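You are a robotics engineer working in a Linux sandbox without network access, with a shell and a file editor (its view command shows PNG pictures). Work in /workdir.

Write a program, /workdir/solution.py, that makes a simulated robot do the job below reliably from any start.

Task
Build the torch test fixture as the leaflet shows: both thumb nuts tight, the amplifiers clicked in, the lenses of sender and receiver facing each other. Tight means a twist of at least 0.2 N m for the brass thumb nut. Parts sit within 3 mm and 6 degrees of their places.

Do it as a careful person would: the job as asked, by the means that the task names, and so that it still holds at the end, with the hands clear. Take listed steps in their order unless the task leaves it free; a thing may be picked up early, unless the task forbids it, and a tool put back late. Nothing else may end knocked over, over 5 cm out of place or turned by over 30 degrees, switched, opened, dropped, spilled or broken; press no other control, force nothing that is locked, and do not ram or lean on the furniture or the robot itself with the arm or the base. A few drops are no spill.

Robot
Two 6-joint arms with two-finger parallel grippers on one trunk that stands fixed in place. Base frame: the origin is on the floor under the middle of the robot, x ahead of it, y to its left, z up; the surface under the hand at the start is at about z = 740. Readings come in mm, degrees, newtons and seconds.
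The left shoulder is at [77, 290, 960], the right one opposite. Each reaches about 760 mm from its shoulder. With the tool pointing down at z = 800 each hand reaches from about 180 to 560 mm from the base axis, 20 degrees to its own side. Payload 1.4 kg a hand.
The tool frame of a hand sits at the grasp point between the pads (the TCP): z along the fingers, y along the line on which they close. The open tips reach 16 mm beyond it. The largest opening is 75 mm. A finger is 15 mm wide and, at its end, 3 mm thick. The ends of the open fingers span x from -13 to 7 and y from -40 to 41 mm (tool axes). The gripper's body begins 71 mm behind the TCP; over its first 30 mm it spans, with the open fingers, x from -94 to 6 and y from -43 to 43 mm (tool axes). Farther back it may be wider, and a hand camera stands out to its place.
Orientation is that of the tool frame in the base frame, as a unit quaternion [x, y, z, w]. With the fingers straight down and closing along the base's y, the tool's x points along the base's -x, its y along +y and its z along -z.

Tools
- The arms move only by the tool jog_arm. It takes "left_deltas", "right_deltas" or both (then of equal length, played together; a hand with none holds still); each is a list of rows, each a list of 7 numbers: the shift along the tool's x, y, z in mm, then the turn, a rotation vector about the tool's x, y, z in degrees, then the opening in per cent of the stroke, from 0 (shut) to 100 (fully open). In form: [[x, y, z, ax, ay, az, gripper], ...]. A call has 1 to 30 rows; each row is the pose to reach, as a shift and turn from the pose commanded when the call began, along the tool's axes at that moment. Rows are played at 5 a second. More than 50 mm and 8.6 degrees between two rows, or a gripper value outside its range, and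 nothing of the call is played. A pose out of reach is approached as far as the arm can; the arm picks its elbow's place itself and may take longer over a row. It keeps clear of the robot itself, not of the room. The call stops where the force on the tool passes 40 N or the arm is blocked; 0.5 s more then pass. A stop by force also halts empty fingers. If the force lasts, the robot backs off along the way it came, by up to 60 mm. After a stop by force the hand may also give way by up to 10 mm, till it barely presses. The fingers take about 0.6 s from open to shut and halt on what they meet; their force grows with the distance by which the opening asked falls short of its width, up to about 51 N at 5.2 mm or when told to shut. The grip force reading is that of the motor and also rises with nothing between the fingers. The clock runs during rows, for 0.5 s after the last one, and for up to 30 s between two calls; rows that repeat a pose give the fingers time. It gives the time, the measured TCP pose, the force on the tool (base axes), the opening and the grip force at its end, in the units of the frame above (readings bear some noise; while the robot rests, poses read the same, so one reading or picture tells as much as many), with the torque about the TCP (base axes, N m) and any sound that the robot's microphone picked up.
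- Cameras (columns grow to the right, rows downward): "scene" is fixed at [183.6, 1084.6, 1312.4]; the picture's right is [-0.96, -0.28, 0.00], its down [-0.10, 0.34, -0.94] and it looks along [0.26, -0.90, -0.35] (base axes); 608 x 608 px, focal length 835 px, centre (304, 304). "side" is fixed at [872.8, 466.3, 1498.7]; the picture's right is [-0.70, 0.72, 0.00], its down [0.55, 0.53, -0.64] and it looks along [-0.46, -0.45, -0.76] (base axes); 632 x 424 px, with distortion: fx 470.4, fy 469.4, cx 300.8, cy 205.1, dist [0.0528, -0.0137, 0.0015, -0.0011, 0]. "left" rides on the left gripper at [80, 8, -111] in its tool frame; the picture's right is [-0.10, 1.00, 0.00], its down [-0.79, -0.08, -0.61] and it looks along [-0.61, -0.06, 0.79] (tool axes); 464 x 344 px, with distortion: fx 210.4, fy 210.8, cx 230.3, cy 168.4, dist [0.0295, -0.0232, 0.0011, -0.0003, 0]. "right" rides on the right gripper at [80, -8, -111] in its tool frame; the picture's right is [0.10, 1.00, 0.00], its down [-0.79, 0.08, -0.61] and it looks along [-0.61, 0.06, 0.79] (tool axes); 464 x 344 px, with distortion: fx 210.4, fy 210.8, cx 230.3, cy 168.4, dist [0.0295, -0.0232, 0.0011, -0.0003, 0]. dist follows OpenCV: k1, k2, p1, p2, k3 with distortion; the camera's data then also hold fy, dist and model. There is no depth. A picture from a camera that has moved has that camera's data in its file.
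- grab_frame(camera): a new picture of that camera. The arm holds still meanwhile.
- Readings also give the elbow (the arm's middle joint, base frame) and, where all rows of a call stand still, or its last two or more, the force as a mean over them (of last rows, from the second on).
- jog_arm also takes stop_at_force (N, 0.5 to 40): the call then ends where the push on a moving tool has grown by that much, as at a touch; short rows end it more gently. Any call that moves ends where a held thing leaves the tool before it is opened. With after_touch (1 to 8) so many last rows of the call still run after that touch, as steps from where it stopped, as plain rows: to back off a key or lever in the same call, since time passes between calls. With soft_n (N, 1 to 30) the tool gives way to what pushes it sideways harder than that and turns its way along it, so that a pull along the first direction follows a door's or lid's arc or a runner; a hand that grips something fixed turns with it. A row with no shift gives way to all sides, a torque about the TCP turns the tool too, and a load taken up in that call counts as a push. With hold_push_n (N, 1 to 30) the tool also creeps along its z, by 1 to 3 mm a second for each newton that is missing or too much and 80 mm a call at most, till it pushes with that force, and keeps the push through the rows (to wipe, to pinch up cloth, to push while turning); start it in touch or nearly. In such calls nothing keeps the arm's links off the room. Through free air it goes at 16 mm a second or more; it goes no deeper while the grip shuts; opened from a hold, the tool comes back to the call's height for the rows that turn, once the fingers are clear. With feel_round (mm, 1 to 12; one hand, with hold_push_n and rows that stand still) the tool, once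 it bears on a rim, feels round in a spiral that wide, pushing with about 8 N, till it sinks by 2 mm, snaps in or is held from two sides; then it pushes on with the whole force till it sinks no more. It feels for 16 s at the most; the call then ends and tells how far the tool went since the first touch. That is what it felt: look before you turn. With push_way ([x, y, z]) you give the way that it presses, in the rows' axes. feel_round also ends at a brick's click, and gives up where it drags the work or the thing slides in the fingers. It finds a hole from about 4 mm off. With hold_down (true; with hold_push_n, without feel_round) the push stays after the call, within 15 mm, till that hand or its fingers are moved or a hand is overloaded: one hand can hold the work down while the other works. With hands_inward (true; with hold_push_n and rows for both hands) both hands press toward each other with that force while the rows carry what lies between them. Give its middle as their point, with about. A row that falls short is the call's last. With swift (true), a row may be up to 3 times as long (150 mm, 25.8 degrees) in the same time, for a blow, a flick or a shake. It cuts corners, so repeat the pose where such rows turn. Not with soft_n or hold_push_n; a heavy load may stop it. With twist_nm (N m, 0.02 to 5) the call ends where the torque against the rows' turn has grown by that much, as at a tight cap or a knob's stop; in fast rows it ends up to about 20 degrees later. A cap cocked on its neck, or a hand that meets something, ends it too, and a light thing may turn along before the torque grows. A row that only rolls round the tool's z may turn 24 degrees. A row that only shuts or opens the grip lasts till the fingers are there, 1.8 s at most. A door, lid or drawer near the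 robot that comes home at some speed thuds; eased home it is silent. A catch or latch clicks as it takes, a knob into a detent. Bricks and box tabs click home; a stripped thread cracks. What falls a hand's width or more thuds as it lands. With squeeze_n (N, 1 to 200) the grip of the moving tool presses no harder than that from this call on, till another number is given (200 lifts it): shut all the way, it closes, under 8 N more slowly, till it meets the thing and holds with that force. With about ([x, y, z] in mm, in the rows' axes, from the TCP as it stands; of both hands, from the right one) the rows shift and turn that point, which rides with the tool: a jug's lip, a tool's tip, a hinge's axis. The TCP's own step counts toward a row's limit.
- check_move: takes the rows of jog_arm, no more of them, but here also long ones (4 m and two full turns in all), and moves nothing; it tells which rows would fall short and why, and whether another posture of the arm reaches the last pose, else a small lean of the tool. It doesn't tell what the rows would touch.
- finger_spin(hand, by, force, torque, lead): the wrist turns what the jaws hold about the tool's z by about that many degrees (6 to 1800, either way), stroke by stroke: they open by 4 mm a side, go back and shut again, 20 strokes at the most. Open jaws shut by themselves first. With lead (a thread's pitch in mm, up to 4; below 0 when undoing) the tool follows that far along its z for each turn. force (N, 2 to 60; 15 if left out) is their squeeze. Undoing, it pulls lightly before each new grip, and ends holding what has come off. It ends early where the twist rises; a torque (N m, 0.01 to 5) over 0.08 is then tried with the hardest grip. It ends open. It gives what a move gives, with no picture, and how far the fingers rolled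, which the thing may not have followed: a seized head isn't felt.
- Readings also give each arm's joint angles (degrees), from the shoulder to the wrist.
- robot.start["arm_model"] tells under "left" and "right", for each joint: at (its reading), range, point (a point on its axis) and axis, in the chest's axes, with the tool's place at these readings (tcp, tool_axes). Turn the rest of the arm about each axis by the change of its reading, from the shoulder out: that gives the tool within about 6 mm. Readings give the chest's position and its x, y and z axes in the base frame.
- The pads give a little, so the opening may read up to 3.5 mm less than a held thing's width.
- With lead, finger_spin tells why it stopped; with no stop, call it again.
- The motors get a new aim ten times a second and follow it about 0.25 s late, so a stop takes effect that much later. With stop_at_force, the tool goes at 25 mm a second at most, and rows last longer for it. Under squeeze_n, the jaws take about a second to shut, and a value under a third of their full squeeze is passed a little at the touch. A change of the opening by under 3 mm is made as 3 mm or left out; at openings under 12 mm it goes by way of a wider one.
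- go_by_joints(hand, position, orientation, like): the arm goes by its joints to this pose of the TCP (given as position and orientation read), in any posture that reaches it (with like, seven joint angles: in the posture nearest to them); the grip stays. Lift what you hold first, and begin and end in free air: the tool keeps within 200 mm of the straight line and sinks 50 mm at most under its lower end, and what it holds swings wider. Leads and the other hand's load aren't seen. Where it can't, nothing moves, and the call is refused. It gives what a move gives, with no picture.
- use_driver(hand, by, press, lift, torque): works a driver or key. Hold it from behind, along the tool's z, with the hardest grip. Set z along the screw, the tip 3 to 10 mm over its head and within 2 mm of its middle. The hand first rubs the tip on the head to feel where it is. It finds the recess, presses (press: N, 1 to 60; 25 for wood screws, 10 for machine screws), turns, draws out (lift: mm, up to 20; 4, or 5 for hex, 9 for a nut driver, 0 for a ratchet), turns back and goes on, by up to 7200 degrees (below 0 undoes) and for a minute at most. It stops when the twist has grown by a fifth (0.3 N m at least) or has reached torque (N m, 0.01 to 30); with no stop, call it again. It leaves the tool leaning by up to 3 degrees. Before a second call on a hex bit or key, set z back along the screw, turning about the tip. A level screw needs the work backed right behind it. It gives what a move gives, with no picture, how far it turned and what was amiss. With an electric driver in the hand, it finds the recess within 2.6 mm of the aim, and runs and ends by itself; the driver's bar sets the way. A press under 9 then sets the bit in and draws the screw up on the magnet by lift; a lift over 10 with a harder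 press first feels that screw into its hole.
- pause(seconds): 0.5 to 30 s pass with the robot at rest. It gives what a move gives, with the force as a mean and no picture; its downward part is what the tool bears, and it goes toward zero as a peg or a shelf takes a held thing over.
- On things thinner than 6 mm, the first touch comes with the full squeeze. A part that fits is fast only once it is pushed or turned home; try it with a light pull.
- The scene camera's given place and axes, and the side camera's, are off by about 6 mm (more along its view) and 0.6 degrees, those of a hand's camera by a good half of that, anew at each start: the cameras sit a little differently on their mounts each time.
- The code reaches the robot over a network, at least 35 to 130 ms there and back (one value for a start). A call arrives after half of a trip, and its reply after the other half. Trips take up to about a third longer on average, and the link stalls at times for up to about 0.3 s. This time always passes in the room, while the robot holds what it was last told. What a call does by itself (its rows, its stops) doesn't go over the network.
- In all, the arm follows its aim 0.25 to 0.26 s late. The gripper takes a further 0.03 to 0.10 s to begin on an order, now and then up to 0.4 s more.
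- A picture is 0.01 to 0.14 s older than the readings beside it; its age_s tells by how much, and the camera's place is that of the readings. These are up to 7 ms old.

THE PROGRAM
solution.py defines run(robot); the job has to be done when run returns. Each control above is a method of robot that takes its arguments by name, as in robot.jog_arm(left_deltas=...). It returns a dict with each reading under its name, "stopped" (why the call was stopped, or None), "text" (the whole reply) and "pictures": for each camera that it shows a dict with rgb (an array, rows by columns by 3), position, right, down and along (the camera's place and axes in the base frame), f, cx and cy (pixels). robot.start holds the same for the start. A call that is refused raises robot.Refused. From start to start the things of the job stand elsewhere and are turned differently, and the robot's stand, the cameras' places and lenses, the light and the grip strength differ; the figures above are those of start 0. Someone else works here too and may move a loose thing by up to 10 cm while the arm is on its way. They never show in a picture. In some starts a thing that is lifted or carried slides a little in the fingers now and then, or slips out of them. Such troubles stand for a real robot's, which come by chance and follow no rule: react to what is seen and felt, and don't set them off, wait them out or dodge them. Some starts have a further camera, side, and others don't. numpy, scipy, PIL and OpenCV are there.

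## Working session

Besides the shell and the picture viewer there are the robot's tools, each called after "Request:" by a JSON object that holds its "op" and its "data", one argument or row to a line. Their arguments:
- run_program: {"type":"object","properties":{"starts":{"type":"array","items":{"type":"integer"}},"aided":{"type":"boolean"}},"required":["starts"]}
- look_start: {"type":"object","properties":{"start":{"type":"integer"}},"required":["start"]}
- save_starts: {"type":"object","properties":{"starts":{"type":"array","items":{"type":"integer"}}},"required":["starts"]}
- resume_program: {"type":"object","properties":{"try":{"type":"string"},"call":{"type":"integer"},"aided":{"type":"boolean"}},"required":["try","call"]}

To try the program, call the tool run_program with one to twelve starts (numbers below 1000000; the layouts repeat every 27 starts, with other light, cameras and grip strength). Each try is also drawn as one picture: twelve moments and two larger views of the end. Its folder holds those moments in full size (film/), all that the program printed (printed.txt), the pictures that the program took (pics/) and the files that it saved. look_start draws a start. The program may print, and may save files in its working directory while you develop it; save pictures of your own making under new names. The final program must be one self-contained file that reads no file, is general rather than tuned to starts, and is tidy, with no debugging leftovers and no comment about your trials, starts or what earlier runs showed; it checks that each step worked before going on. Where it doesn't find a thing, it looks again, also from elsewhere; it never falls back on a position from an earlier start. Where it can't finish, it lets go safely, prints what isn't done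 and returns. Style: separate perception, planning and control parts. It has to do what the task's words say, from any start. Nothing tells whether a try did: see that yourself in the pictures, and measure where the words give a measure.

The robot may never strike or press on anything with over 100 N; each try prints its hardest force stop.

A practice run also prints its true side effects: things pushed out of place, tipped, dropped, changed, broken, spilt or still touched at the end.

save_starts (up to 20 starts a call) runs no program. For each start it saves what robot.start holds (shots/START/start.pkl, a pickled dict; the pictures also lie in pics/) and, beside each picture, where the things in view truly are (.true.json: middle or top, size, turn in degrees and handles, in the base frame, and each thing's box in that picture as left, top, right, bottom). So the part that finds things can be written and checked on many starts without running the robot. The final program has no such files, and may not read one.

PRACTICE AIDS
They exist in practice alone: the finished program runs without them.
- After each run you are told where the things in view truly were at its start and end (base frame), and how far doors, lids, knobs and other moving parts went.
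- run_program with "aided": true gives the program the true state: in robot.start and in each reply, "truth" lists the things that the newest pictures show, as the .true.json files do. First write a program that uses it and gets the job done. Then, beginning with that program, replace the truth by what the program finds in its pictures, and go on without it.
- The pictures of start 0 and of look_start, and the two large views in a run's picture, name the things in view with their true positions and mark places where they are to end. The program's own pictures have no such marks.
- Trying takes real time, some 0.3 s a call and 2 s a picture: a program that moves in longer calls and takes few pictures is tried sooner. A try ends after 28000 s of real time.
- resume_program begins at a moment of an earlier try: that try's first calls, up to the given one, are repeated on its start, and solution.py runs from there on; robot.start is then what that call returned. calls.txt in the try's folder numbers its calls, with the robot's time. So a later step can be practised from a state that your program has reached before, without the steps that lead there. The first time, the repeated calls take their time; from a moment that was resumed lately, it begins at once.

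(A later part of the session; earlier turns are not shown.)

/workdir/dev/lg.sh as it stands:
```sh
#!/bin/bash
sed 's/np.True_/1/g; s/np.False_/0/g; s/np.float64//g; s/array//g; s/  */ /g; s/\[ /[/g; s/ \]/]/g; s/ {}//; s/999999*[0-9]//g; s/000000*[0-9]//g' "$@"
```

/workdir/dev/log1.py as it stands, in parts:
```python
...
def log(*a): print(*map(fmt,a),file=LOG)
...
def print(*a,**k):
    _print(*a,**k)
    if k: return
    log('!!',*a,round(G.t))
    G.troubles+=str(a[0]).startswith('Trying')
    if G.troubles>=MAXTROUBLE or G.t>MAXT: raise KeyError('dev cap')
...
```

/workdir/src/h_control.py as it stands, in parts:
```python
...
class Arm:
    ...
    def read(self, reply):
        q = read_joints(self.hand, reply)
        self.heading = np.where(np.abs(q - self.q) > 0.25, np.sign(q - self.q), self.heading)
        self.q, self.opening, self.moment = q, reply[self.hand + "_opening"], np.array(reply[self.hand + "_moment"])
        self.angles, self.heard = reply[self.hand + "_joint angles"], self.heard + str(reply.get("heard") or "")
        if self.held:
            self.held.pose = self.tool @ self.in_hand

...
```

Request:
{"op": "run_program", "data": {
  "starts": [120,121,122,123,124,125,126,127]
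}}

```text
start 120: the program ran to its end; ended at 185 s after 89 calls; force stops 0; side effects: none; picture: runs/025_start120/film.png
truly, at the start (base frame, mm): buffer middle [407.0, 313.0, 758.0], turned 151.0 degrees; buffer middle [348.0, 194.0, 750.0], turned 114.0 degrees; buffer middle [348.0, -3.0, 750.0], turned 0.0 degrees; buffer middle [476.0, 264.0, 758.0], turned 158.0 degrees; nest plate middle [410.0, 60.0, 764.0], turned -90.0 degrees; barrel holder middle [723.0, 239.0, 761.0], turned 92.0 degrees; head nest middle [410.0, 203.0, 762.0], turned -90.0 degrees; setting gauge middle [375.0, -87.0, 794.0], turned -105.0 degrees; acrylic post middle [653.0, 131.0, 773.0], turned 180.0 degrees; beam sender middle [341.0, -170.0, 756.0], turned 130.0 degrees; acrylic post middle [487.0, -109.0, 781.0], turned -37.0 degrees; beam receiver middle [534.0, -247.0, 757.0], turned 126.0 degrees; brass thumb nut middle [351.0, 353.0, 750.0], turned -134.0 degrees; brass thumb nut middle [612.0, 358.0, 752.0], turned 166.0 degrees; fibre amplifier middle [468.0, 22.0, 755.0], turned 91.0 degrees; fibre amplifier middle [489.0, -196.0, 755.0], turned 92.0 degrees
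truly, at the end (base frame, mm): buffer middle [407.0, 313.0, 758.0], turned 151.0 degrees; buffer middle [348.0, 194.0, 750.0], turned 114.0 degrees; buffer middle [348.0, -3.0, 750.0], turned 0.0 degrees; buffer middle [476.0, 264.0, 758.0], turned 158.0 degrees; nest plate middle [410.0, 60.0, 764.0], turned -90.0 degrees; barrel holder middle [723.0, 239.0, 761.0], turned 92.0 degrees; head nest middle [410.0, 203.0, 762.0], turned -90.0 degrees; setting gauge middle [375.0, -87.0, 794.0], turned -105.0 degrees; acrylic post middle [653.0, 131.0, 773.0], turned 180.0 degrees; beam sender middle [341.0, -170.0, 756.0], turned 130.0 degrees; acrylic post middle [487.0, -109.0, 781.0], turned -37.0 degrees; beam receiver middle [534.0, -247.0, 757.0], turned 126.0 degrees; brass thumb nut middle [351.0, 353.0, 750.0], turned -134.0 degrees; brass thumb nut middle [612.0, 358.0, 752.0], turned 166.0 degrees; fibre amplifier middle [468.0, 22.0, 755.0], turned 91.0 degrees; fibre amplifier middle [489.0, -196.0, 755.0], turned 92.0 degrees
The fixture is built.

start 121: the program ran to its end; ended at 204 s after 99 calls; force stops 0; side effects: none; picture: runs/025_start121/film.png
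truly, at the start (base frame, mm): buffer middle [426.0, 261.0, 750.0], turned 93.0 degrees; buffer middle [648.0, 47.0, 750.0], turned 152.0 degrees; buffer middle [440.0, 143.0, 758.0], turned -130.0 degrees; buffer middle [392.0, 262.0, 747.0], turned -5.0 degrees; nest plate middle [410.0, -40.0, 764.0], turned -90.0 degrees; barrel holder middle [639.0, 240.0, 784.0], turned 31.0 degrees; head nest middle [402.0, 90.0, 762.0], turned 100.0 degrees; setting gauge middle [405.0, -243.0, 794.0], turned -169.0 degrees; acrylic post middle [612.0, -368.0, 749.0], turned 88.0 degrees; beam sender middle [590.0, -208.0, 761.0], turned -89.0 degrees; acrylic post middle [463.0, -208.0, 781.0], turned -44.0 degrees; beam receiver middle [369.0, -170.0, 761.0], turned 35.0 degrees; brass thumb nut middle [476.0, 223.0, 757.0], turned 18.0 degrees; brass thumb nut middle [470.0, 34.0, 757.0], turned -114.0 degrees; fibre amplifier middle [453.0, -327.0, 755.0], turned 38.0 degrees; fibre amplifier middle [344.0, -273.0, 752.0], turned -45.0 degrees
truly, at the end (base frame, mm): buffer middle [426.0, 261.0, 750.0], turned 93.0 degrees; buffer middle [648.0, 47.0, 750.0], turned 152.0 degrees; buffer middle [440.0, 143.0, 758.0], turned -130.0 degrees; buffer middle [392.0, 262.0, 747.0], turned -5.0 degrees; nest plate middle [410.0, -40.0, 764.0], turned -90.0 degrees; barrel holder middle [639.0, 240.0, 784.0], turned 31.0 degrees; head nest middle [402.0, 90.0, 762.0], turned 100.0 degrees; setting gauge middle [405.0, -243.0, 794.0], turned -169.0 degrees; acrylic post middle [612.0, -368.0, 749.0], turned 88.0 degrees; beam sender middle [590.0, -208.0, 761.0], turned -89.0 degrees; acrylic post middle [463.0, -208.0, 781.0], turned -44.0 degrees; beam receiver middle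 [369.0, -170.0, 761.0], turned 35.0 degrees; brass thumb nut middle [476.0, 223.0, 757.0], turned 18.0 degrees; brass thumb nut middle [470.0, 34.0, 757.0], turned -114.0 degrees; fibre amplifier middle [453.0, -327.0, 755.0], turned 38.0 degrees; fibre amplifier middle [344.0, -273.0, 752.0], turned -45.0 degrees
The fixture is built.

start 122: the program ran to its end; ended at 213 s after 103 calls; force stops 0; side effects: none; picture: runs/025_start122/film.png
truly, at the start (base frame, mm): buffer middle [302.0, 270.0, 750.0], turned 5.0 degrees; buffer middle [394.0, 373.0, 758.0], turned -67.0 degrees; buffer middle [374.0, 243.0, 758.0], turned -141.0 degrees; buffer middle [430.0, 291.0, 758.0], turned 96.0 degrees; nest plate middle [360.0, 110.0, 764.0], turned -90.0 degrees; barrel holder middle [656.0, 327.0, 761.0], turned -84.0 degrees; head nest middle [522.0, 330.0, 762.0], turned -53.0 degrees; setting gauge middle [376.0, -152.0, 794.0], turned 77.0 degrees; acrylic post middle [400.0, -222.0, 749.0], turned 64.0 degrees; beam sender middle [419.0, 19.0, 761.0], turned 167.0 degrees; acrylic post middle [517.0, -113.0, 781.0], turned -118.0 degrees; beam receiver middle [294.0, 101.0, 757.0], turned -137.0 degrees; brass thumb nut middle [453.0, 345.0, 757.0], turned 56.0 degrees; brass thumb nut middle [296.0, 360.0, 749.0], turned -19.0 degrees; fibre amplifier middle [444.0, -68.0, 755.0], turned -38.0 degrees; fibre amplifier middle [322.0, -35.0, 755.0], turned 78.0 degrees
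truly, at the end (base frame, mm): buffer middle [302.0, 270.0, 750.0], turned 5.0 degrees; buffer middle [394.0, 373.0, 758.0], turned -67.0 degrees; buffer middle [374.0, 243.0, 758.0], turned -141.0 degrees; buffer middle [430.0, 291.0, 758.0], turned 96.0 degrees; nest plate middle [360.0, 110.0, 764.0], turned -90.0 degrees; barrel holder middle [656.0, 327.0, 761.0], turned -84.0 degrees; head nest middle [522.0, 330.0, 762.0], turned -53.0 degrees; setting gauge middle [376.0, -152.0, 794.0], turned 77.0 degrees; acrylic post middle [400.0, -222.0, 749.0], turned 64.0 degrees; beam sender middle [419.0, 19.0, 761.0], turned 167.0 degrees; acrylic post middle [517.0, -113.0, 781.0], turned -118.0 degrees; beam receiver middle [294.0, 101.0, 757.0], turned -137.0 degrees; brass thumb nut middle [453.0, 345.0, 757.0], turned 56.0 degrees; brass thumb nut middle [296.0, 360.0, 749.0], turned -19.0 degrees; fibre amplifier middle [444.0, -68.0, 755.0], turned -38.0 degrees; fibre amplifier middle [322.0, -35.0, 755.0], turned 78.0 degrees
The fixture is built.

start 123: the program ran to its end; ended at 151 s after 70 calls; force stops 0; side effects: none; picture: runs/025_start123/film.png
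truly, at the start (base frame, mm): buffer middle [406.0, 278.0, 758.0], turned -87.0 degrees; buffer middle [550.0, 231.0, 758.0], turned -173.0 degrees; buffer middle [419.0, 181.0, 758.0], turned -18.0 degrees; buffer middle [299.0, 171.0, 750.0], turned -37.0 degrees; nest plate middle [360.0, 10.0, 764.0], turned -90.0 degrees; barrel holder middle [663.0, 223.0, 761.0], turned 95.0 degrees; head nest middle [365.0, 198.0, 762.0], turned 83.0 degrees; setting gauge middle [376.0, -348.0, 756.0], turned 3.0 degrees; acrylic post middle [422.0, -181.0, 781.0], turned 173.0 degrees; beam sender middle [516.0, -300.0, 752.0], turned -102.0 degrees; acrylic post middle [296.0, -227.0, 773.0], turned -33.0 degrees; beam receiver middle [449.0, -254.0, 761.0], turned 127.0 degrees; brass thumb nut middle [487.0, 224.0, 757.0], turned -25.0 degrees; brass thumb nut middle [448.0, 273.0, 757.0], turned 141.0 degrees; fibre amplifier middle [336.0, -198.0, 755.0], turned -76.0 degrees; fibre amplifier middle [387.0, -103.0, 755.0], turned -163.0 degrees
truly, at the end (base frame, mm): buffer middle [406.0, 278.0, 758.0], turned -87.0 degrees; buffer middle [550.0, 231.0, 758.0], turned -173.0 degrees; buffer middle [419.0, 181.0, 758.0], turned -18.0 degrees; buffer middle [299.0, 171.0, 750.0], turned -37.0 degrees; nest plate middle [360.0, 10.0, 764.0], turned -90.0 degrees; barrel holder middle [663.0, 223.0, 761.0], turned 95.0 degrees; head nest middle [365.0, 198.0, 762.0], turned 83.0 degrees; setting gauge middle [376.0, -348.0, 756.0], turned 3.0 degrees; acrylic post middle [422.0, -181.0, 781.0], turned 173.0 degrees; beam sender middle [516.0, -300.0, 752.0], turned -102.0 degrees; acrylic post middle [296.0, -227.0, 773.0], turned -33.0 degrees; beam receiver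 middle [449.0, -254.0, 761.0], turned 127.0 degrees; brass thumb nut middle [487.0, 224.0, 757.0], turned -25.0 degrees; brass thumb nut middle [448.0, 273.0, 757.0], turned 141.0 degrees; fibre amplifier middle [336.0, -198.0, 755.0], turned -76.0 degrees; fibre amplifier middle [387.0, -103.0, 755.0], turned -163.0 degrees
The fixture is built.

start 124: the program ran to its end; ended at 164 s after 80 calls; force stops 0; side effects: none; picture: runs/025_start124/film.png
truly, at the start (base frame, mm): buffer middle [472.0, 124.0, 758.0], turned 149.0 degrees; buffer middle [472.0, 2.0, 758.0], turned 9.0 degrees; buffer middle [350.0, 44.0, 750.0], turned -80.0 degrees; buffer middle [518.0, 276.0, 750.0], turned 115.0 degrees; nest plate middle [410.0, -40.0, 764.0], turned -90.0 degrees; barrel holder middle [632.0, 147.0, 784.0], turned 11.0 degrees; head nest middle [410.0, 103.0, 762.0], turned -90.0 degrees; setting gauge middle [521.0, -318.0, 794.0], turned 19.0 degrees; acrylic post middle [415.0, -215.0, 781.0], turned 58.0 degrees; beam sender middle [465.0, -315.0, 761.0], turned 164.0 degrees; acrylic post middle [435.0, -169.0, 781.0], turned 57.0 degrees; beam receiver middle [473.0, -142.0, 761.0], turned -178.0 degrees; brass thumb nut middle [543.0, 175.0, 757.0], turned 20.0 degrees; brass thumb nut middle [471.0, 62.0, 757.0], turned -71.0 degrees; fibre amplifier middle [351.0, -91.0, 752.0], turned -102.0 degrees; fibre amplifier middle [396.0, -266.0, 755.0], turned -4.0 degrees
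truly, at the end (base frame, mm): buffer middle [472.0, 124.0, 758.0], turned 149.0 degrees; buffer middle [472.0, 2.0, 758.0], turned 9.0 degrees; buffer middle [350.0, 44.0, 750.0], turned -80.0 degrees; buffer middle [518.0, 276.0, 750.0], turned 115.0 degrees; nest plate middle [410.0, -40.0, 764.0], turned -90.0 degrees; barrel holder middle [632.0, 147.0, 784.0], turned 11.0 degrees; head nest middle [410.0, 103.0, 762.0], turned -90.0 degrees; setting gauge middle [521.0, -318.0, 794.0], turned 19.0 degrees; acrylic post middle [415.0, -215.0, 781.0], turned 58.0 degrees; beam sender middle [465.0, -315.0, 761.0], turned 164.0 degrees; acrylic post middle [435.0, -169.0, 781.0], turned 57.0 degrees; beam receiver middle [473.0, -142.0, 761.0], turned -178.0 degrees; brass thumb nut middle [543.0, 175.0, 757.0], turned 20.0 degrees; brass thumb nut middle [471.0, 62.0, 757.0], turned -71.0 degrees; fibre amplifier middle [351.0, -91.0, 752.0], turned -102.0 degrees; fibre amplifier middle [396.0, -266.0, 755.0], turned -4.0 degrees
The fixture is built.

start 125: the program ran to its end; ended at 143 s after 67 calls; force stops 0; side effects: none; picture: runs/025_start125/film.png
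truly, at the start (base frame, mm): buffer middle [405.0, 259.0, 750.0], turned -115.0 degrees; buffer middle [487.0, 270.0, 747.0], turned -7.0 degrees; buffer middle [350.0, 246.0, 750.0], turned -3.0 degrees; buffer middle [463.0, 34.0, 758.0], turned 180.0 degrees; nest plate middle [410.0, -40.0, 764.0], turned -90.0 degrees; barrel holder middle [439.0, 183.0, 784.0], turned 16.0 degrees; head nest middle [439.0, 120.0, 762.0], turned -90.0 degrees; setting gauge middle [480.0, -251.0, 794.0], turned -52.0 degrees; acrylic post middle [568.0, -280.0, 781.0], turned 83.0 degrees; beam sender middle [343.0, -297.0, 752.0], turned 41.0 degrees; acrylic post middle [431.0, -216.0, 781.0], turned -45.0 degrees; beam receiver middle [325.0, -127.0, 752.0], turned -162.0 degrees; brass thumb nut middle [662.0, 132.0, 753.0], turned -106.0 degrees; brass thumb nut middle [555.0, 126.0, 757.0], turned -136.0 degrees; fibre amplifier middle [566.0, -339.0, 753.0], turned -153.0 degrees; fibre amplifier middle [653.0, 61.0, 752.0], turned 148.0 degrees
truly, at the end (base frame, mm): buffer middle [405.0, 259.0, 750.0], turned -115.0 degrees; buffer middle [487.0, 270.0, 747.0], turned -7.0 degrees; buffer middle [350.0, 246.0, 750.0], turned -3.0 degrees; buffer middle [463.0, 34.0, 758.0], turned 180.0 degrees; nest plate middle [410.0, -40.0, 764.0], turned -90.0 degrees; barrel holder middle [439.0, 183.0, 784.0], turned 16.0 degrees; head nest middle [439.0, 120.0, 762.0], turned -90.0 degrees; setting gauge middle [480.0, -251.0, 794.0], turned -52.0 degrees; acrylic post middle [568.0, -280.0, 781.0], turned 83.0 degrees; beam sender middle [343.0, -297.0, 752.0], turned 41.0 degrees; acrylic post middle [431.0, -216.0, 781.0], turned -45.0 degrees; beam receiver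 middle [325.0, -127.0, 752.0], turned -162.0 degrees; brass thumb nut middle [662.0, 132.0, 753.0], turned -106.0 degrees; brass thumb nut middle [555.0, 126.0, 757.0], turned -136.0 degrees; fibre amplifier middle [566.0, -339.0, 753.0], turned -153.0 degrees; fibre amplifier middle [653.0, 61.0, 752.0], turned 148.0 degrees
The fixture is built.

start 126: the program ran to its end; ended at 189 s after 97 calls; force stops 0; side effects: none; picture: runs/025_start126/film.png
truly, at the start (base frame, mm): buffer middle [521.0, 318.0, 758.0], turned -144.0 degrees; buffer middle [342.0, 191.0, 750.0], turned -158.0 degrees; buffer middle [369.0, 421.0, 747.0], turned -6.0 degrees; buffer middle [407.0, 361.0, 758.0], turned 83.0 degrees; nest plate middle [410.0, 110.0, 764.0], turned -90.0 degrees; barrel holder middle [618.0, 378.0, 784.0], turned 162.0 degrees; head nest middle [517.0, 391.0, 762.0], turned 57.0 degrees; setting gauge middle [534.0, -246.0, 760.0], turned -178.0 degrees; acrylic post middle [396.0, -59.0, 781.0], turned 89.0 degrees; beam sender middle [469.0, 140.0, 761.0], turned 170.0 degrees; acrylic post middle [445.0, -88.0, 781.0], turned 43.0 degrees; beam receiver middle [367.0, -147.0, 761.0], turned -68.0 degrees; brass thumb nut middle [589.0, 294.0, 757.0], turned -178.0 degrees; brass thumb nut middle [449.0, 384.0, 757.0], turned 20.0 degrees; fibre amplifier middle [501.0, -141.0, 755.0], turned -173.0 degrees; fibre amplifier middle [515.0, -93.0, 755.0], turned 46.0 degrees
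truly, at the end (base frame, mm): buffer middle [521.0, 318.0, 758.0], turned -144.0 degrees; buffer middle [342.0, 191.0, 750.0], turned -158.0 degrees; buffer middle [369.0, 421.0, 747.0], turned -6.0 degrees; buffer middle [407.0, 361.0, 758.0], turned 83.0 degrees; nest plate middle [410.0, 110.0, 764.0], turned -90.0 degrees; barrel holder middle [618.0, 378.0, 784.0], turned 162.0 degrees; head nest middle [517.0, 391.0, 762.0], turned 57.0 degrees; setting gauge middle [534.0, -246.0, 760.0], turned -178.0 degrees; acrylic post middle [396.0, -59.0, 781.0], turned 89.0 degrees; beam sender middle [469.0, 140.0, 761.0], turned 170.0 degrees; acrylic post middle [445.0, -88.0, 781.0], turned 43.0 degrees; beam receiver middle [367.0, -147.0, 761.0], turned -68.0 degrees; brass thumb nut middle [589.0, 294.0, 757.0], turned -178.0 degrees; brass thumb nut middle [449.0, 384.0, 757.0], turned 20.0 degrees; fibre amplifier middle [501.0, -141.0, 755.0], turned -173.0 degrees; fibre amplifier middle [515.0, -93.0, 755.0], turned 46.0 degrees
The fixture is built.

start 127: the program ran to its end; ended at 201 s after 94 calls; force stops 0; side effects: none; picture: runs/025_start127/film.png
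truly, at the start (base frame, mm): buffer middle [474.0, 211.0, 750.0], turned -172.0 degrees; buffer middle [433.0, 73.0, 758.0], turned -175.0 degrees; buffer middle [415.0, 118.0, 758.0], turned 0.0 degrees; buffer middle [492.0, 67.0, 758.0], turned -84.0 degrees; nest plate middle [410.0, -90.0, 764.0], turned -90.0 degrees; barrel holder middle [629.0, 187.0, 784.0], turned -21.0 degrees; head nest middle [347.0, 103.0, 758.0], turned 117.0 degrees; setting gauge middle [375.0, -211.0, 794.0], turned 103.0 degrees; acrylic post middle [653.0, -289.0, 773.0], turned -17.0 degrees; beam sender middle [481.0, -301.0, 761.0], turned 129.0 degrees; acrylic post middle [498.0, -435.0, 752.0], turned 9.0 degrees; beam receiver middle [578.0, -253.0, 761.0], turned 100.0 degrees; brass thumb nut middle [600.0, 82.0, 757.0], turned -1.0 degrees; brass thumb nut middle [434.0, 171.0, 757.0], turned -65.0 degrees; fibre amplifier middle [374.0, -280.0, 755.0], turned 5.0 degrees; fibre amplifier middle [657.0, -200.0, 751.0], turned 73.0 degrees
truly, at the end (base frame, mm): buffer middle [474.0, 211.0, 750.0], turned -172.0 degrees; buffer middle [433.0, 73.0, 758.0], turned -175.0 degrees; buffer middle [415.0, 118.0, 758.0], turned 0.0 degrees; buffer middle [492.0, 67.0, 758.0], turned -84.0 degrees; nest plate middle [410.0, -90.0, 764.0], turned -90.0 degrees; barrel holder middle [629.0, 187.0, 784.0], turned -21.0 degrees; head nest middle [347.0, 103.0, 758.0], turned 117.0 degrees; setting gauge middle [375.0, -211.0, 794.0], turned 103.0 degrees; acrylic post middle [653.0, -289.0, 773.0], turned -17.0 degrees; beam sender middle [481.0, -301.0, 761.0], turned 129.0 degrees; acrylic post middle [498.0, -435.0, 752.0], turned 9.0 degrees; beam receiver middle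 [578.0, -253.0, 761.0], turned 100.0 degrees; brass thumb nut middle [600.0, 82.0, 757.0], turned -1.0 degrees; brass thumb nut middle [434.0, 171.0, 757.0], turned -65.0 degrees; fibre amplifier middle [374.0, -280.0, 755.0], turned 5.0 degrees; fibre amplifier middle [657.0, -200.0, 751.0], turned 73.0 degrees
The fixture is built.
```

Request:
{"op": "run_program", "data": {
  "starts": [128,129,130,131,132,133,134]
}}

```text
start 128: the program ran to its end; ended at 313 s after 161 calls; force stops 0; side effects: none; picture: runs/026_start128/film.png
truly, at the start (base frame, mm): buffer middle [550.0, 346.0, 750.0], turned -2.0 degrees; buffer middle [262.0, 342.0, 758.0], turned -52.0 degrees; buffer middle [372.0, 143.0, 758.0], turned 49.0 degrees; buffer middle [240.0, 76.0, 747.0], turned -89.0 degrees; nest plate middle [310.0, 110.0, 764.0], turned -90.0 degrees; barrel holder middle [413.0, 342.0, 784.0], turned 166.0 degrees; head nest middle [538.0, 292.0, 762.0], turned -86.0 degrees; setting gauge middle [380.0, -71.0, 794.0], turned 13.0 degrees; acrylic post middle [438.0, -163.0, 781.0], turned -149.0 degrees; beam sender middle [568.0, 146.0, 753.0], turned -81.0 degrees; acrylic post middle [286.0, -145.0, 781.0], turned 98.0 degrees; beam receiver middle [273.0, -46.0, 761.0], turned -87.0 degrees; brass thumb nut middle [467.0, 285.0, 757.0], turned -8.0 degrees; brass thumb nut middle [239.0, 251.0, 753.0], turned -93.0 degrees; fibre amplifier middle [281.0, -92.0, 755.0], turned 33.0 degrees; fibre amplifier middle [542.0, -188.0, 753.0], turned 93.0 degrees
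truly, at the end (base frame, mm): buffer middle [550.0, 346.0, 750.0], turned -2.0 degrees; buffer middle [262.0, 342.0, 758.0], turned -52.0 degrees; buffer middle [372.0, 143.0, 758.0], turned 49.0 degrees; buffer middle [240.0, 76.0, 747.0], turned -89.0 degrees; nest plate middle [310.0, 110.0, 764.0], turned -90.0 degrees; barrel holder middle [413.0, 342.0, 784.0], turned 166.0 degrees; head nest middle [538.0, 292.0, 762.0], turned -86.0 degrees; setting gauge middle [380.0, -71.0, 794.0], turned 13.0 degrees; acrylic post middle [438.0, -163.0, 781.0], turned -149.0 degrees; beam sender middle [568.0, 146.0, 753.0], turned -81.0 degrees; acrylic post middle [286.0, -145.0, 781.0], turned 98.0 degrees; beam receiver middle [273.0, -46.0, 761.0], turned -87.0 degrees; brass thumb nut middle [467.0, 285.0, 757.0], turned -8.0 degrees; brass thumb nut middle [239.0, 251.0, 753.0], turned -93.0 degrees; fibre amplifier middle [281.0, -92.0, 755.0], turned 33.0 degrees; fibre amplifier middle [542.0, -188.0, 753.0], turned 93.0 degrees
The fixture is built.

start 129: the program ran to its end; ended at 181 s after 85 calls; force stops 0; side effects: none; picture: runs/026_start129/film.png
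truly, at the start (base frame, mm): buffer middle [320.0, 412.0, 750.0], turned -71.0 degrees; buffer middle [416.0, 339.0, 758.0], turned -166.0 degrees; buffer middle [417.0, 151.0, 758.0], turned 163.0 degrees; buffer middle [286.0, 232.0, 747.0], turned 82.0 degrees; nest plate middle [360.0, 110.0, 764.0], turned -90.0 degrees; barrel holder middle [566.0, 343.0, 784.0], turned 58.0 degrees; head nest middle [351.0, 289.0, 762.0], turned 73.0 degrees; setting gauge middle [358.0, -105.0, 794.0], turned -87.0 degrees; acrylic post middle [419.0, 27.0, 781.0], turned 28.0 degrees; beam sender middle [312.0, -206.0, 752.0], turned -102.0 degrees; acrylic post middle [466.0, -84.0, 781.0], turned -88.0 degrees; beam receiver middle [479.0, -189.0, 759.0], turned 44.0 degrees; brass thumb nut middle [316.0, 358.0, 757.0], turned -125.0 degrees; brass thumb nut middle [484.0, 414.0, 749.0], turned 9.0 degrees; fibre amplifier middle [346.0, -7.0, 755.0], turned 24.0 degrees; fibre amplifier middle [421.0, -61.0, 755.0], turned -125.0 degrees
truly, at the end (base frame, mm): buffer middle [320.0, 412.0, 750.0], turned -71.0 degrees; buffer middle [416.0, 339.0, 758.0], turned -166.0 degrees; buffer middle [417.0, 151.0, 758.0], turned 163.0 degrees; buffer middle [286.0, 232.0, 747.0], turned 82.0 degrees; nest plate middle [360.0, 110.0, 764.0], turned -90.0 degrees; barrel holder middle [566.0, 343.0, 784.0], turned 58.0 degrees; head nest middle [351.0, 289.0, 762.0], turned 73.0 degrees; setting gauge middle [358.0, -105.0, 794.0], turned -87.0 degrees; acrylic post middle [419.0, 27.0, 781.0], turned 28.0 degrees; beam sender middle [312.0, -206.0, 752.0], turned -102.0 degrees; acrylic post middle [466.0, -84.0, 781.0], turned -88.0 degrees; beam receiver middle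 [479.0, -189.0, 759.0], turned 44.0 degrees; brass thumb nut middle [316.0, 358.0, 757.0], turned -125.0 degrees; brass thumb nut middle [484.0, 414.0, 749.0], turned 9.0 degrees; fibre amplifier middle [346.0, -7.0, 755.0], turned 24.0 degrees; fibre amplifier middle [421.0, -61.0, 755.0], turned -125.0 degrees
The fixture is built.

start 130: the program ran to its end; ended at 146 s after 72 calls; force stops 0; side effects: none; picture: runs/026_start130/film.png
truly, at the start (base frame, mm): buffer middle [557.0, 104.0, 747.0], turned 93.0 degrees; buffer middle [376.0, 99.0, 758.0], turned 91.0 degrees; buffer middle [555.0, -2.0, 747.0], turned 93.0 degrees; buffer middle [381.0, 316.0, 747.0], turned 175.0 degrees; nest plate middle [310.0, 10.0, 764.0], turned -90.0 degrees; barrel holder middle [284.0, 267.0, 784.0], turned -34.0 degrees; head nest middle [310.0, 153.0, 762.0], turned -90.0 degrees; setting gauge middle [398.0, -232.0, 794.0], turned 152.0 degrees; acrylic post middle [374.0, 33.0, 781.0], turned 38.0 degrees; beam sender middle [281.0, -128.0, 761.0], turned 148.0 degrees; acrylic post middle [531.0, -293.0, 773.0], turned -32.0 degrees; beam receiver middle [409.0, -160.0, 761.0], turned -135.0 degrees; brass thumb nut middle [460.0, 295.0, 757.0], turned -12.0 degrees; brass thumb nut middle [470.0, 214.0, 757.0], turned -139.0 degrees; fibre amplifier middle [256.0, -256.0, 754.0], turned -52.0 degrees; fibre amplifier middle [555.0, -127.0, 752.0], turned 132.0 degrees
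truly, at the end (base frame, mm): buffer middle [557.0, 104.0, 747.0], turned 93.0 degrees; buffer middle [376.0, 99.0, 758.0], turned 91.0 degrees; buffer middle [555.0, -2.0, 747.0], turned 93.0 degrees; buffer middle [381.0, 316.0, 747.0], turned 175.0 degrees; nest plate middle [310.0, 10.0, 764.0], turned -90.0 degrees; barrel holder middle [284.0, 267.0, 784.0], turned -34.0 degrees; head nest middle [310.0, 153.0, 762.0], turned -90.0 degrees; setting gauge middle [398.0, -232.0, 794.0], turned 152.0 degrees; acrylic post middle [374.0, 33.0, 781.0], turned 38.0 degrees; beam sender middle [281.0, -128.0, 761.0], turned 148.0 degrees; acrylic post middle [531.0, -293.0, 773.0], turned -32.0 degrees; beam receiver middle [409.0, -160.0, 761.0], turned -135.0 degrees; brass thumb nut middle [460.0, 295.0, 757.0], turned -12.0 degrees; brass thumb nut middle [470.0, 214.0, 757.0], turned -139.0 degrees; fibre amplifier middle [256.0, -256.0, 754.0], turned -52.0 degrees; fibre amplifier middle [555.0, -127.0, 752.0], turned 132.0 degrees
The fixture is built.

start 131: the program ran to its end; ended at 588 s after 335 calls; force stops 0; side effects: none; picture: runs/026_start131/film.png
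truly, at the start (base frame, mm): buffer middle [516.0, 122.0, 758.0], turned 34.0 degrees; buffer middle [584.0, 120.0, 758.0], turned 3.0 degrees; buffer middle [438.0, 92.0, 758.0], turned -9.0 degrees; buffer middle [447.0, 243.0, 758.0], turned -24.0 degrees; nest plate middle [410.0, -40.0, 764.0], turned -90.0 degrees; barrel holder middle [675.0, 154.0, 764.0], turned 89.0 degrees; head nest middle [367.0, 112.0, 762.0], turned -72.0 degrees; setting gauge middle [557.0, -405.0, 762.0], turned 37.0 degrees; acrylic post middle [443.0, -278.0, 781.0], turned 27.0 degrees; beam sender middle [574.0, -288.0, 761.0], turned -117.0 degrees; acrylic post middle [599.0, -344.0, 773.0], turned 0.0 degrees; beam receiver middle [657.0, -300.0, 753.0], turned -106.0 degrees; brass thumb nut middle [574.0, 211.0, 757.0], turned -123.0 degrees; brass thumb nut middle [390.0, 246.0, 757.0], turned 143.0 degrees; fibre amplifier middle [423.0, -328.0, 755.0], turned -81.0 degrees; fibre amplifier middle [353.0, -284.0, 753.0], turned -139.0 degrees
truly, at the end (base frame, mm): buffer middle [516.0, 122.0, 758.0], turned 34.0 degrees; buffer middle [584.0, 120.0, 758.0], turned 3.0 degrees; buffer middle [438.0, 92.0, 758.0], turned -9.0 degrees; buffer middle [447.0, 243.0, 758.0], turned -24.0 degrees; nest plate middle [410.0, -40.0, 764.0], turned -90.0 degrees; barrel holder middle [675.0, 154.0, 764.0], turned 89.0 degrees; head nest middle [367.0, 112.0, 762.0], turned -72.0 degrees; setting gauge middle [557.0, -405.0, 762.0], turned 37.0 degrees; acrylic post middle [443.0, -278.0, 781.0], turned 27.0 degrees; beam sender middle [574.0, -288.0, 761.0], turned -117.0 degrees; acrylic post middle [599.0, -344.0, 773.0], turned 0.0 degrees; beam receiver middle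 [657.0, -300.0, 753.0], turned -106.0 degrees; brass thumb nut middle [574.0, 211.0, 757.0], turned -123.0 degrees; brass thumb nut middle [390.0, 246.0, 757.0], turned 143.0 degrees; fibre amplifier middle [423.0, -328.0, 755.0], turned -81.0 degrees; fibre amplifier middle [353.0, -284.0, 753.0], turned -139.0 degrees
The fixture is built.

start 132: the program ran to its end; ended at 145 s after 68 calls; force stops 0; side effects: none; picture: runs/026_start132/film.png
truly, at the start (base frame, mm): buffer middle [202.0, 111.0, 750.0], turned -118.0 degrees; buffer middle [322.0, 155.0, 758.0], turned -152.0 degrees; buffer middle [503.0, 21.0, 750.0], turned 23.0 degrees; buffer middle [220.0, 326.0, 758.0], turned -92.0 degrees; nest plate middle [260.0, 60.0, 764.0], turned -90.0 degrees; barrel holder middle [307.0, 348.0, 784.0], turned -38.0 degrees; head nest middle [260.0, 203.0, 762.0], turned -90.0 degrees; setting gauge middle [304.0, -165.0, 794.0], turned -40.0 degrees; acrylic post middle [252.0, -244.0, 773.0], turned -42.0 degrees; beam sender middle [185.0, -18.0, 753.0], turned 61.0 degrees; acrylic post middle [321.0, -23.0, 781.0], turned 157.0 degrees; beam receiver middle [389.0, -154.0, 761.0], turned -170.0 degrees; brass thumb nut middle [398.0, 245.0, 757.0], turned -180.0 degrees; brass thumb nut middle [509.0, 329.0, 753.0], turned -84.0 degrees; fibre amplifier middle [201.0, -82.0, 753.0], turned 161.0 degrees; fibre amplifier middle [351.0, -237.0, 753.0], turned -79.0 degrees
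truly, at the end (base frame, mm): buffer middle [202.0, 111.0, 750.0], turned -118.0 degrees; buffer middle [322.0, 155.0, 758.0], turned -152.0 degrees; buffer middle [503.0, 21.0, 750.0], turned 23.0 degrees; buffer middle [220.0, 326.0, 758.0], turned -92.0 degrees; nest plate middle [260.0, 60.0, 764.0], turned -90.0 degrees; barrel holder middle [307.0, 348.0, 784.0], turned -38.0 degrees; head nest middle [260.0, 203.0, 762.0], turned -90.0 degrees; setting gauge middle [304.0, -165.0, 794.0], turned -40.0 degrees; acrylic post middle [252.0, -244.0, 773.0], turned -42.0 degrees; beam sender middle [185.0, -18.0, 753.0], turned 61.0 degrees; acrylic post middle [321.0, -23.0, 781.0], turned 157.0 degrees; beam receiver middle [389.0, -154.0, 761.0], turned -170.0 degrees; brass thumb nut middle [398.0, 245.0, 757.0], turned -180.0 degrees; brass thumb nut middle [509.0, 329.0, 753.0], turned -84.0 degrees; fibre amplifier middle [201.0, -82.0, 753.0], turned 161.0 degrees; fibre amplifier middle [351.0, -237.0, 753.0], turned -79.0 degrees
The fixture is built.

start 133: the program ran to its end; ended at 190 s after 86 calls; force stops 0; side effects: none; picture: runs/026_start133/film.png
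truly, at the start (base frame, mm): buffer middle [250.0, 188.0, 750.0], turned 174.0 degrees; buffer middle [370.0, 34.0, 758.0], turned 64.0 degrees; buffer middle [243.0, 131.0, 747.0], turned 95.0 degrees; buffer middle [349.0, 180.0, 758.0], turned -91.0 degrees; nest plate middle [310.0, -40.0, 764.0], turned -90.0 degrees; barrel holder middle [479.0, 133.0, 784.0], turned 174.0 degrees; head nest middle [310.0, 103.0, 762.0], turned -90.0 degrees; setting gauge middle [421.0, -255.0, 794.0], turned -26.0 degrees; acrylic post middle [533.0, -291.0, 781.0], turned 28.0 degrees; beam sender middle [269.0, -307.0, 761.0], turned 31.0 degrees; acrylic post middle [480.0, -199.0, 781.0], turned 6.0 degrees; beam receiver middle [275.0, -180.0, 761.0], turned -4.0 degrees; brass thumb nut middle [300.0, 163.0, 757.0], turned 178.0 degrees; brass thumb nut middle [471.0, 238.0, 757.0], turned -12.0 degrees; fibre amplifier middle [248.0, 12.0, 752.0], turned 50.0 degrees; fibre amplifier middle [372.0, 114.0, 755.0], turned -57.0 degrees
truly, at the end (base frame, mm): buffer middle [250.0, 188.0, 750.0], turned 174.0 degrees; buffer middle [370.0, 34.0, 758.0], turned 64.0 degrees; buffer middle [243.0, 131.0, 747.0], turned 95.0 degrees; buffer middle [349.0, 180.0, 758.0], turned -91.0 degrees; nest plate middle [310.0, -40.0, 764.0], turned -90.0 degrees; barrel holder middle [479.0, 133.0, 784.0], turned 174.0 degrees; head nest middle [310.0, 103.0, 762.0], turned -90.0 degrees; setting gauge middle [421.0, -255.0, 794.0], turned -26.0 degrees; acrylic post middle [533.0, -291.0, 781.0], turned 28.0 degrees; beam sender middle [269.0, -307.0, 761.0], turned 31.0 degrees; acrylic post middle [480.0, -199.0, 781.0], turned 6.0 degrees; beam receiver middle [275.0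, -180.0, 761.0], turned -4.0 degrees; brass thumb nut middle [300.0, 163.0, 757.0], turned 178.0 degrees; brass thumb nut middle [471.0, 238.0, 757.0], turned -12.0 degrees; fibre amplifier middle [248.0, 12.0, 752.0], turned 50.0 degrees; fibre amplifier middle [372.0, 114.0, 755.0], turned -57.0 degrees
The fixture is built.

start 134: the program ran to its end; ended at 202 s after 97 calls; force stops 0; side effects: none; picture: runs/026_start134/film.png
truly, at the start (base frame, mm): buffer middle [591.0, 238.0, 758.0], turned 125.0 degrees; buffer middle [517.0, 62.0, 758.0], turned -1.0 degrees; buffer middle [447.0, 365.0, 750.0], turned 146.0 degrees; buffer middle [416.0, 173.0, 758.0], turned 69.0 degrees; nest plate middle [460.0, 60.0, 764.0], turned -90.0 degrees; barrel holder middle [662.0, 405.0, 761.0], turned 172.0 degrees; head nest middle [398.0, 291.0, 758.0], turned -28.0 degrees; setting gauge middle [500.0, -206.0, 794.0], turned -141.0 degrees; acrylic post middle [501.0, -136.0, 781.0], turned -74.0 degrees; beam sender middle [712.0, -183.0, 753.0], turned -120.0 degrees; acrylic post middle [704.0, 26.0, 773.0], turned -36.0 degrees; beam receiver middle [685.0, -117.0, 761.0], turned 109.0 degrees; brass thumb nut middle [516.0, 192.0, 757.0], turned -104.0 degrees; brass thumb nut middle [552.0, 272.0, 757.0], turned -11.0 degrees; fibre amplifier middle [401.0, -101.0, 753.0], turned 28.0 degrees; fibre amplifier middle [458.0, -116.0, 755.0], turned 99.0 degrees
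truly, at the end (base frame, mm): buffer middle [591.0, 238.0, 758.0], turned 125.0 degrees; buffer middle [517.0, 62.0, 758.0], turned -1.0 degrees; buffer middle [447.0, 365.0, 750.0], turned 146.0 degrees; buffer middle [416.0, 173.0, 758.0], turned 69.0 degrees; nest plate middle [460.0, 60.0, 764.0], turned -90.0 degrees; barrel holder middle [662.0, 405.0, 761.0], turned 172.0 degrees; head nest middle [398.0, 291.0, 758.0], turned -28.0 degrees; setting gauge middle [500.0, -206.0, 794.0], turned -141.0 degrees; acrylic post middle [501.0, -136.0, 781.0], turned -74.0 degrees; beam sender middle [712.0, -183.0, 753.0], turned -120.0 degrees; acrylic post middle [704.0, 26.0, 773.0], turned -36.0 degrees; beam receiver middle [685.0, -117.0, 761.0], turned 109.0 degrees; brass thumb nut middle [516.0, 192.0, 757.0], turned -104.0 degrees; brass thumb nut middle [552.0, 272.0, 757.0], turned -11.0 degrees; fibre amplifier middle [401.0, -101.0, 753.0], turned 28.0 degrees; fibre amplifier middle [458.0, -116.0, 755.0], turned 99.0 degrees
The fixture is built.
```

```bash
cd /workdir; cat > dev/stk.py <<'EOF'
import glob,re,sys,numpy as np
for f in sorted(sum([glob.glob(f'/workdir/runs/{r}_*/log.txt') for r in sys.argv[1:]],[])):
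    L=open(f).read().split('SET UP'); o=[]
    for l in L[0].split('\n'):
        m=re.match(r'  (\w+) \(\[(.*?)\] (\S+) (\S+) TRUE\[(.*?)\] t(\d+)/(\d+)',l)
        if m:
            e=np.array(m[5].split(),float); dt=abs(int(m[6])-int(m[7])); dt=min(dt,abs(180-int(m[6])-int(m[7]))) if m[1] in('buff','post') else dt
            if np.linalg.norm(e)>2.5 or dt>10 or float(m[3])<0.9: o.append(f'{m[1]}[{m[2]}] b{m[3]} l{m[4]} e[{m[5]}] t{m[6]}/{m[7]}')
        elif 'LOST' in l or 'FIND' in l or '!!' in l or 'STOP' in l or 'SHORT' in l or 'False' in l: o.append(l.strip())
    s=int(f.split('start')[1].split('/')[0]); print(s,s%27,L[1].split('\n')[0][:22] if len(L)>1 else 'NO SETUP',' ; '.join(o))
EOF
python3 dev/stk.py 020 025 026
```

```text
81 0  203.4 (scene side) |  ampl[-188 -302 754] b1.11 l43.22 e[-0.0 -3.3 -2.2] t94/91 ; ampl[-148 -300 753] b1.13 l40 e[2.0 2.5 0.3] t80/96 ; rece[60.4 -313 760] b1.22 l2.83 e[2.1 -3.5 -4.0] t67/68
82 1  152.9 (scene side) |  
83 2  113.9 (scene side) |  nut[106 -45.3 749] b1.03 l9.67 e[-4.6 0.3 4.0] t90/0 ; rece[-24.2 -302 757] b1.26 l14.61 e[-0.1 -3.5 0.0] t20/20 ; post[-171 -225 781] b1.14 l99 e[0.2 -4.4 0.0] t0/0
84 3  114.6 (scene side) |  post[64.4 -288 784] b1.26 l99 e[1.6 -0.1 -2.7] t0/0
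85 4  170 (scene side) | wa FIND buff True [58.8 313 748] 170 ; send[-11.7 -265 761] b1.2 l3 e[2.7 -0.0 3.3] t0/90
86 5  147.6 (scene side) |  
87 6  215.7 (scene side) |  FIND buff True [-216 86.8 752] 183.2 ; FIND hold True [-125 141 784] 215.7 ; send[-217 -232 752] b1.08 l16.34 e[-3.9 -1.4 0.7] t90/90
88 7  523.6 (scene side) |  FIND gaug False  332.6 ; FIND rece False  487.9 ; gaug LOST ; rece LOST
89 8  473 (scene side) | wa FIND gaug False  339.9 ; FIND rece True [-31.3 -198 761] 355.9 ; FIND post False  473 ; gaug LOST ; post LOST
90 9  164.4 (scene side) |  nut[120 55.8 749] b1.12 l8.96 e[-2.5 -1.8 0.3] t180/169 ; buff[-218 183 750] b1.12 l99 e[1.6 0.6 -2.9] t90/93 ; rece[102 -174 753] b0.89 l14.14 e[-0.1 -0.2 -0.0] t0/0
91 10  156.6 (scene side) |  FIND buff True [-61.0 285 758] 156.6
92 11  156.3 (scene side) |  send[101 -195 757] b1.22 l3.82 e[-1.4 -0.8 -5.0] t67/93 ; ampl[-139 -303 753] b1.3 l68.45 e[-0.7 -2.8 -1.1] t82/82
120 12  177.5 (scene side) |  
121 13  196.9 (scene side) |  
122 14  206.3 (scene side) |  FIND post True [-107 -331 749] 206.3
123 15  115.1 (scene side) |  
124 16  156.6 (scene side) |  
125 17  107.6 (scene side) |  
126 18  181.7 (scene side) |  FIND hold True [59.4 268 784] 181.7
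127 19  191.7 (scene side) |  FIND post True [208 111 749] 191.7
128 20  306.1 (scene side) |  FIND nut True [-221 142 753] 301.2
129 21  174.1 (scene side) |  
130 22  110.2 (scene side) |  
131 23  582.7 (scene side) |  FIND ampl False  245.3 ; FIND gaug False  353.9 ; FIND rece False  459.5 ; FIND hold False  567 ; FIND post True [39.6 -304 773] 582.7 ; ampl LOST ; gaug LOST ; rece LOST ; hold LOST
132 24  109.2 (scene side) |  
133 25  183.1 (scene side) |  FIND hold True [19.2 173 784] 183.1
134 26  195.4 (scene side) |  
```

```bash
cd /workdir && dev/lg.sh runs/025_start127/log.txt | cut -c1-200 | tail -42; echo; dev/lg.sh runs/026_start131/log.txt | cut -c1-200 | head -80
```

```text
 search nut 18 (([-126 261 757] 1.31))
 search buff 18 (([-127 163 758] 1.46))
 search buff 18 (([-68.6 157 758] 1.5))
 search buff 18 (([-145 209 758] 1.42))
 search buff 18 (([-86.2 302 750] 1.11))
 search gaug 18 (([-185 -122 794] 1.47) ([51.4 -175 764] 0.86))
 search rece 18 (([21.0 -162 761] 1.31))
 search hold 18 (([69.5 277 784] 1.21) ([218 105 757] 0.78) ([-55.5 -345 761] -0.11))
 search post 18 (([92.5 -198 773] 1.1) ([-56.8 -344 749] 0.74) ([-159 258 757] 0.47))
 search post 18 (([-56.8 -344 749] 0.74) ([-159 258 757] 0.47) ([-164 266 754] 0.46))
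 sight#2 ampl R b 1.2 sh 0.51 lead 77 moved [0.5 -0.8 -0.4] 4 
 sight#3 post R b 0.7 sh 0.15 lead 99 moved [-6.8 0.7 -0.0] 13 
 sight#4 post RR b 0.61 sh 0.08 lead 99 moved [-1.6 1.4 0.0] 5 
 sight#5 post RRR b 0.63 sh 0.08 lead 99 moved [-1.8 0.3 0.0] 5 
 find.. post
 search post 18 (([208 112 749] 0.93) ([-56.8 -344 749] 0.74) ([-164 266 754] 0.46))
 sight#6 post L b 0.75 sh 0.16 lead 99 moved [0.0 0.1 0.0] 0 
 sight#7 post LL b 0.83 sh 0.15 lead 99 moved [0.1 -0.4 0.0] 0 
 sight#8 post LLL b 0.87 sh 0.14 lead 99 moved [0.2 -0.6 0.0] 0 
 FIND post True [208 111 749] 191.7
left mount [-0.1 -0.9 -4.0] off [-0.4 -0.3 0.2 -0.2 -1.5 -1.5]
right mount [2.1 -0.7 -4.9] off [0.3 -1.8 0.8 1.1 0.8 1.8]
 plat ([-150 0.2 764] 1.47 99 )
 nest ([-214 194 759] 1.34 99 )
 send ([-76.5 -208 762] 1.35 8.13 )
 ampl ([97.7 -109 752] 1.38 17.5 )
 ampl ([-186 -192 755] 1.2 76.79 )
 nut ([40.4 172 757] 1.49 37.16 )
 nut ([-126 261 757] 1.31 19.47 )
 buff ([-127 163 758] 1.46 99 )
 buff ([-68.6 157 758] 1.5 99 )
 buff ([-145 209 758] 1.42 99 )
 buff ([-86.2 302 750] 1.11 99 )
 gaug ([-185 -122 794] 1.47 99 )
 rece ([21.0 -162 761] 1.31 14.57 )
 hold ([69.5 277 784] 1.21 75.33 )
 post ([92.5 -198 773] 1.1 99 )
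 post ([208 111 749] 0.87 99 )
SET UP 191.7 (scene side) | wall 245 cpu 52 rob 80 pic 18/26
 recover 191.7
!! The fixture is built. 200
END 200.5 calls 94 | wall 248 cpu 52 rob 84 pic 18/26

calibrate left True 11111111 59.5
calibrate right True 11110111 109
leaflet [228 33.4 867] case 1
 search plat 18 (([-150 0.1 764] 1.53))
 search nest 18 (([-193 153 762] 1.4) ([-193 153 762] 1.27) ([-193 153 762] 1.22))
 search send 18 (([10.7 -246 761] 1.33))
 search ampl 18 (([-208 -242 755] 1.36))
 search ampl 18 (([-138 -283 755] 0.94) ([-138 -283 755] 0.94) ([-132 -314 747] 0.74))
 search nut 18 (([14.0 251 757] 1.42))
 search nut 18 (([-170 286 757] 1.44))
 search buff 18 (([-122 132 758] 1.42))
 search buff 18 (([-44.0 162 758] 1.48))
 search buff 18 (([24.2 160 758] 1.48) ([-113 284 758] 1.3))
 search buff 18 (([-113 284 758] 1.3))
 search gaug 18 (([69.0 -280 764] 0.87) ([67.9 -279 764] 0.81) ([12.6 -420 756] 0.57))
 search rece 18 (([114 -273 753] -0))
 search hold 18 (([112 186 763] 0.74) ([117 188 761] 0.73) ([-31.3 -356 776] 0.11))
 search post 18 (([-121 -235 784] 1.32))
 search post 18 (([9.5 -346 757] 0.58) ([27.9 -299 784] 0.32))
 sight none
 sight none
 sight none
 find.. ampl
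 search ampl 18 (([-138 -283 755] 0.96) ([-138 -283 755] 0.95) ([-132 -314 747] 0.75))
 sight none
 sight none
 sight none
 sight none
 sight none
 sight none
 sight none
 sight none
 sight none
 search ampl 18 (([-138 -288 755] 1.46))
 sight none
 sight none
 sight none
 FIND ampl False 245.3
 sight none
 sight none
 sight none
 find.. gaug
 search gaug 18 (([69.0 -280 764] 0.87) ([67.9 -279 764] 0.81) ([21.6 -462 756] 0.6))
 sight none
 sight none
 sight none
 sight none
 sight none
 sight none
 sight none
 sight none
 sight none
 search gaug 18 (([77.5 -289 764] 0.88) ([3.7 -380 756] 0.79) ([195 231 752] 0.69))
 sight none
 sight none
 sight none
 sight none
 sight none
 sight none
 sight none
 sight none
 sight none
 FIND gaug False 353.9
 find.. rece
 search rece 18 (([93.5 -258 759] 1.05) ([93.4 -258 759] 1.05) ([93.4 -258 759] 1.05))
 sight none
 sight none
 sight none
 sight none
 sight none
 sight none
 sight none
 sight none
 sight none
 search rece 18 (([96.8 -260 758] 1.21) ([94.7 -260 758] 1.13) ([97.1 -259 758] 1.11))
 sight none
 sight none
 sight none
 sight none
 sight none
```

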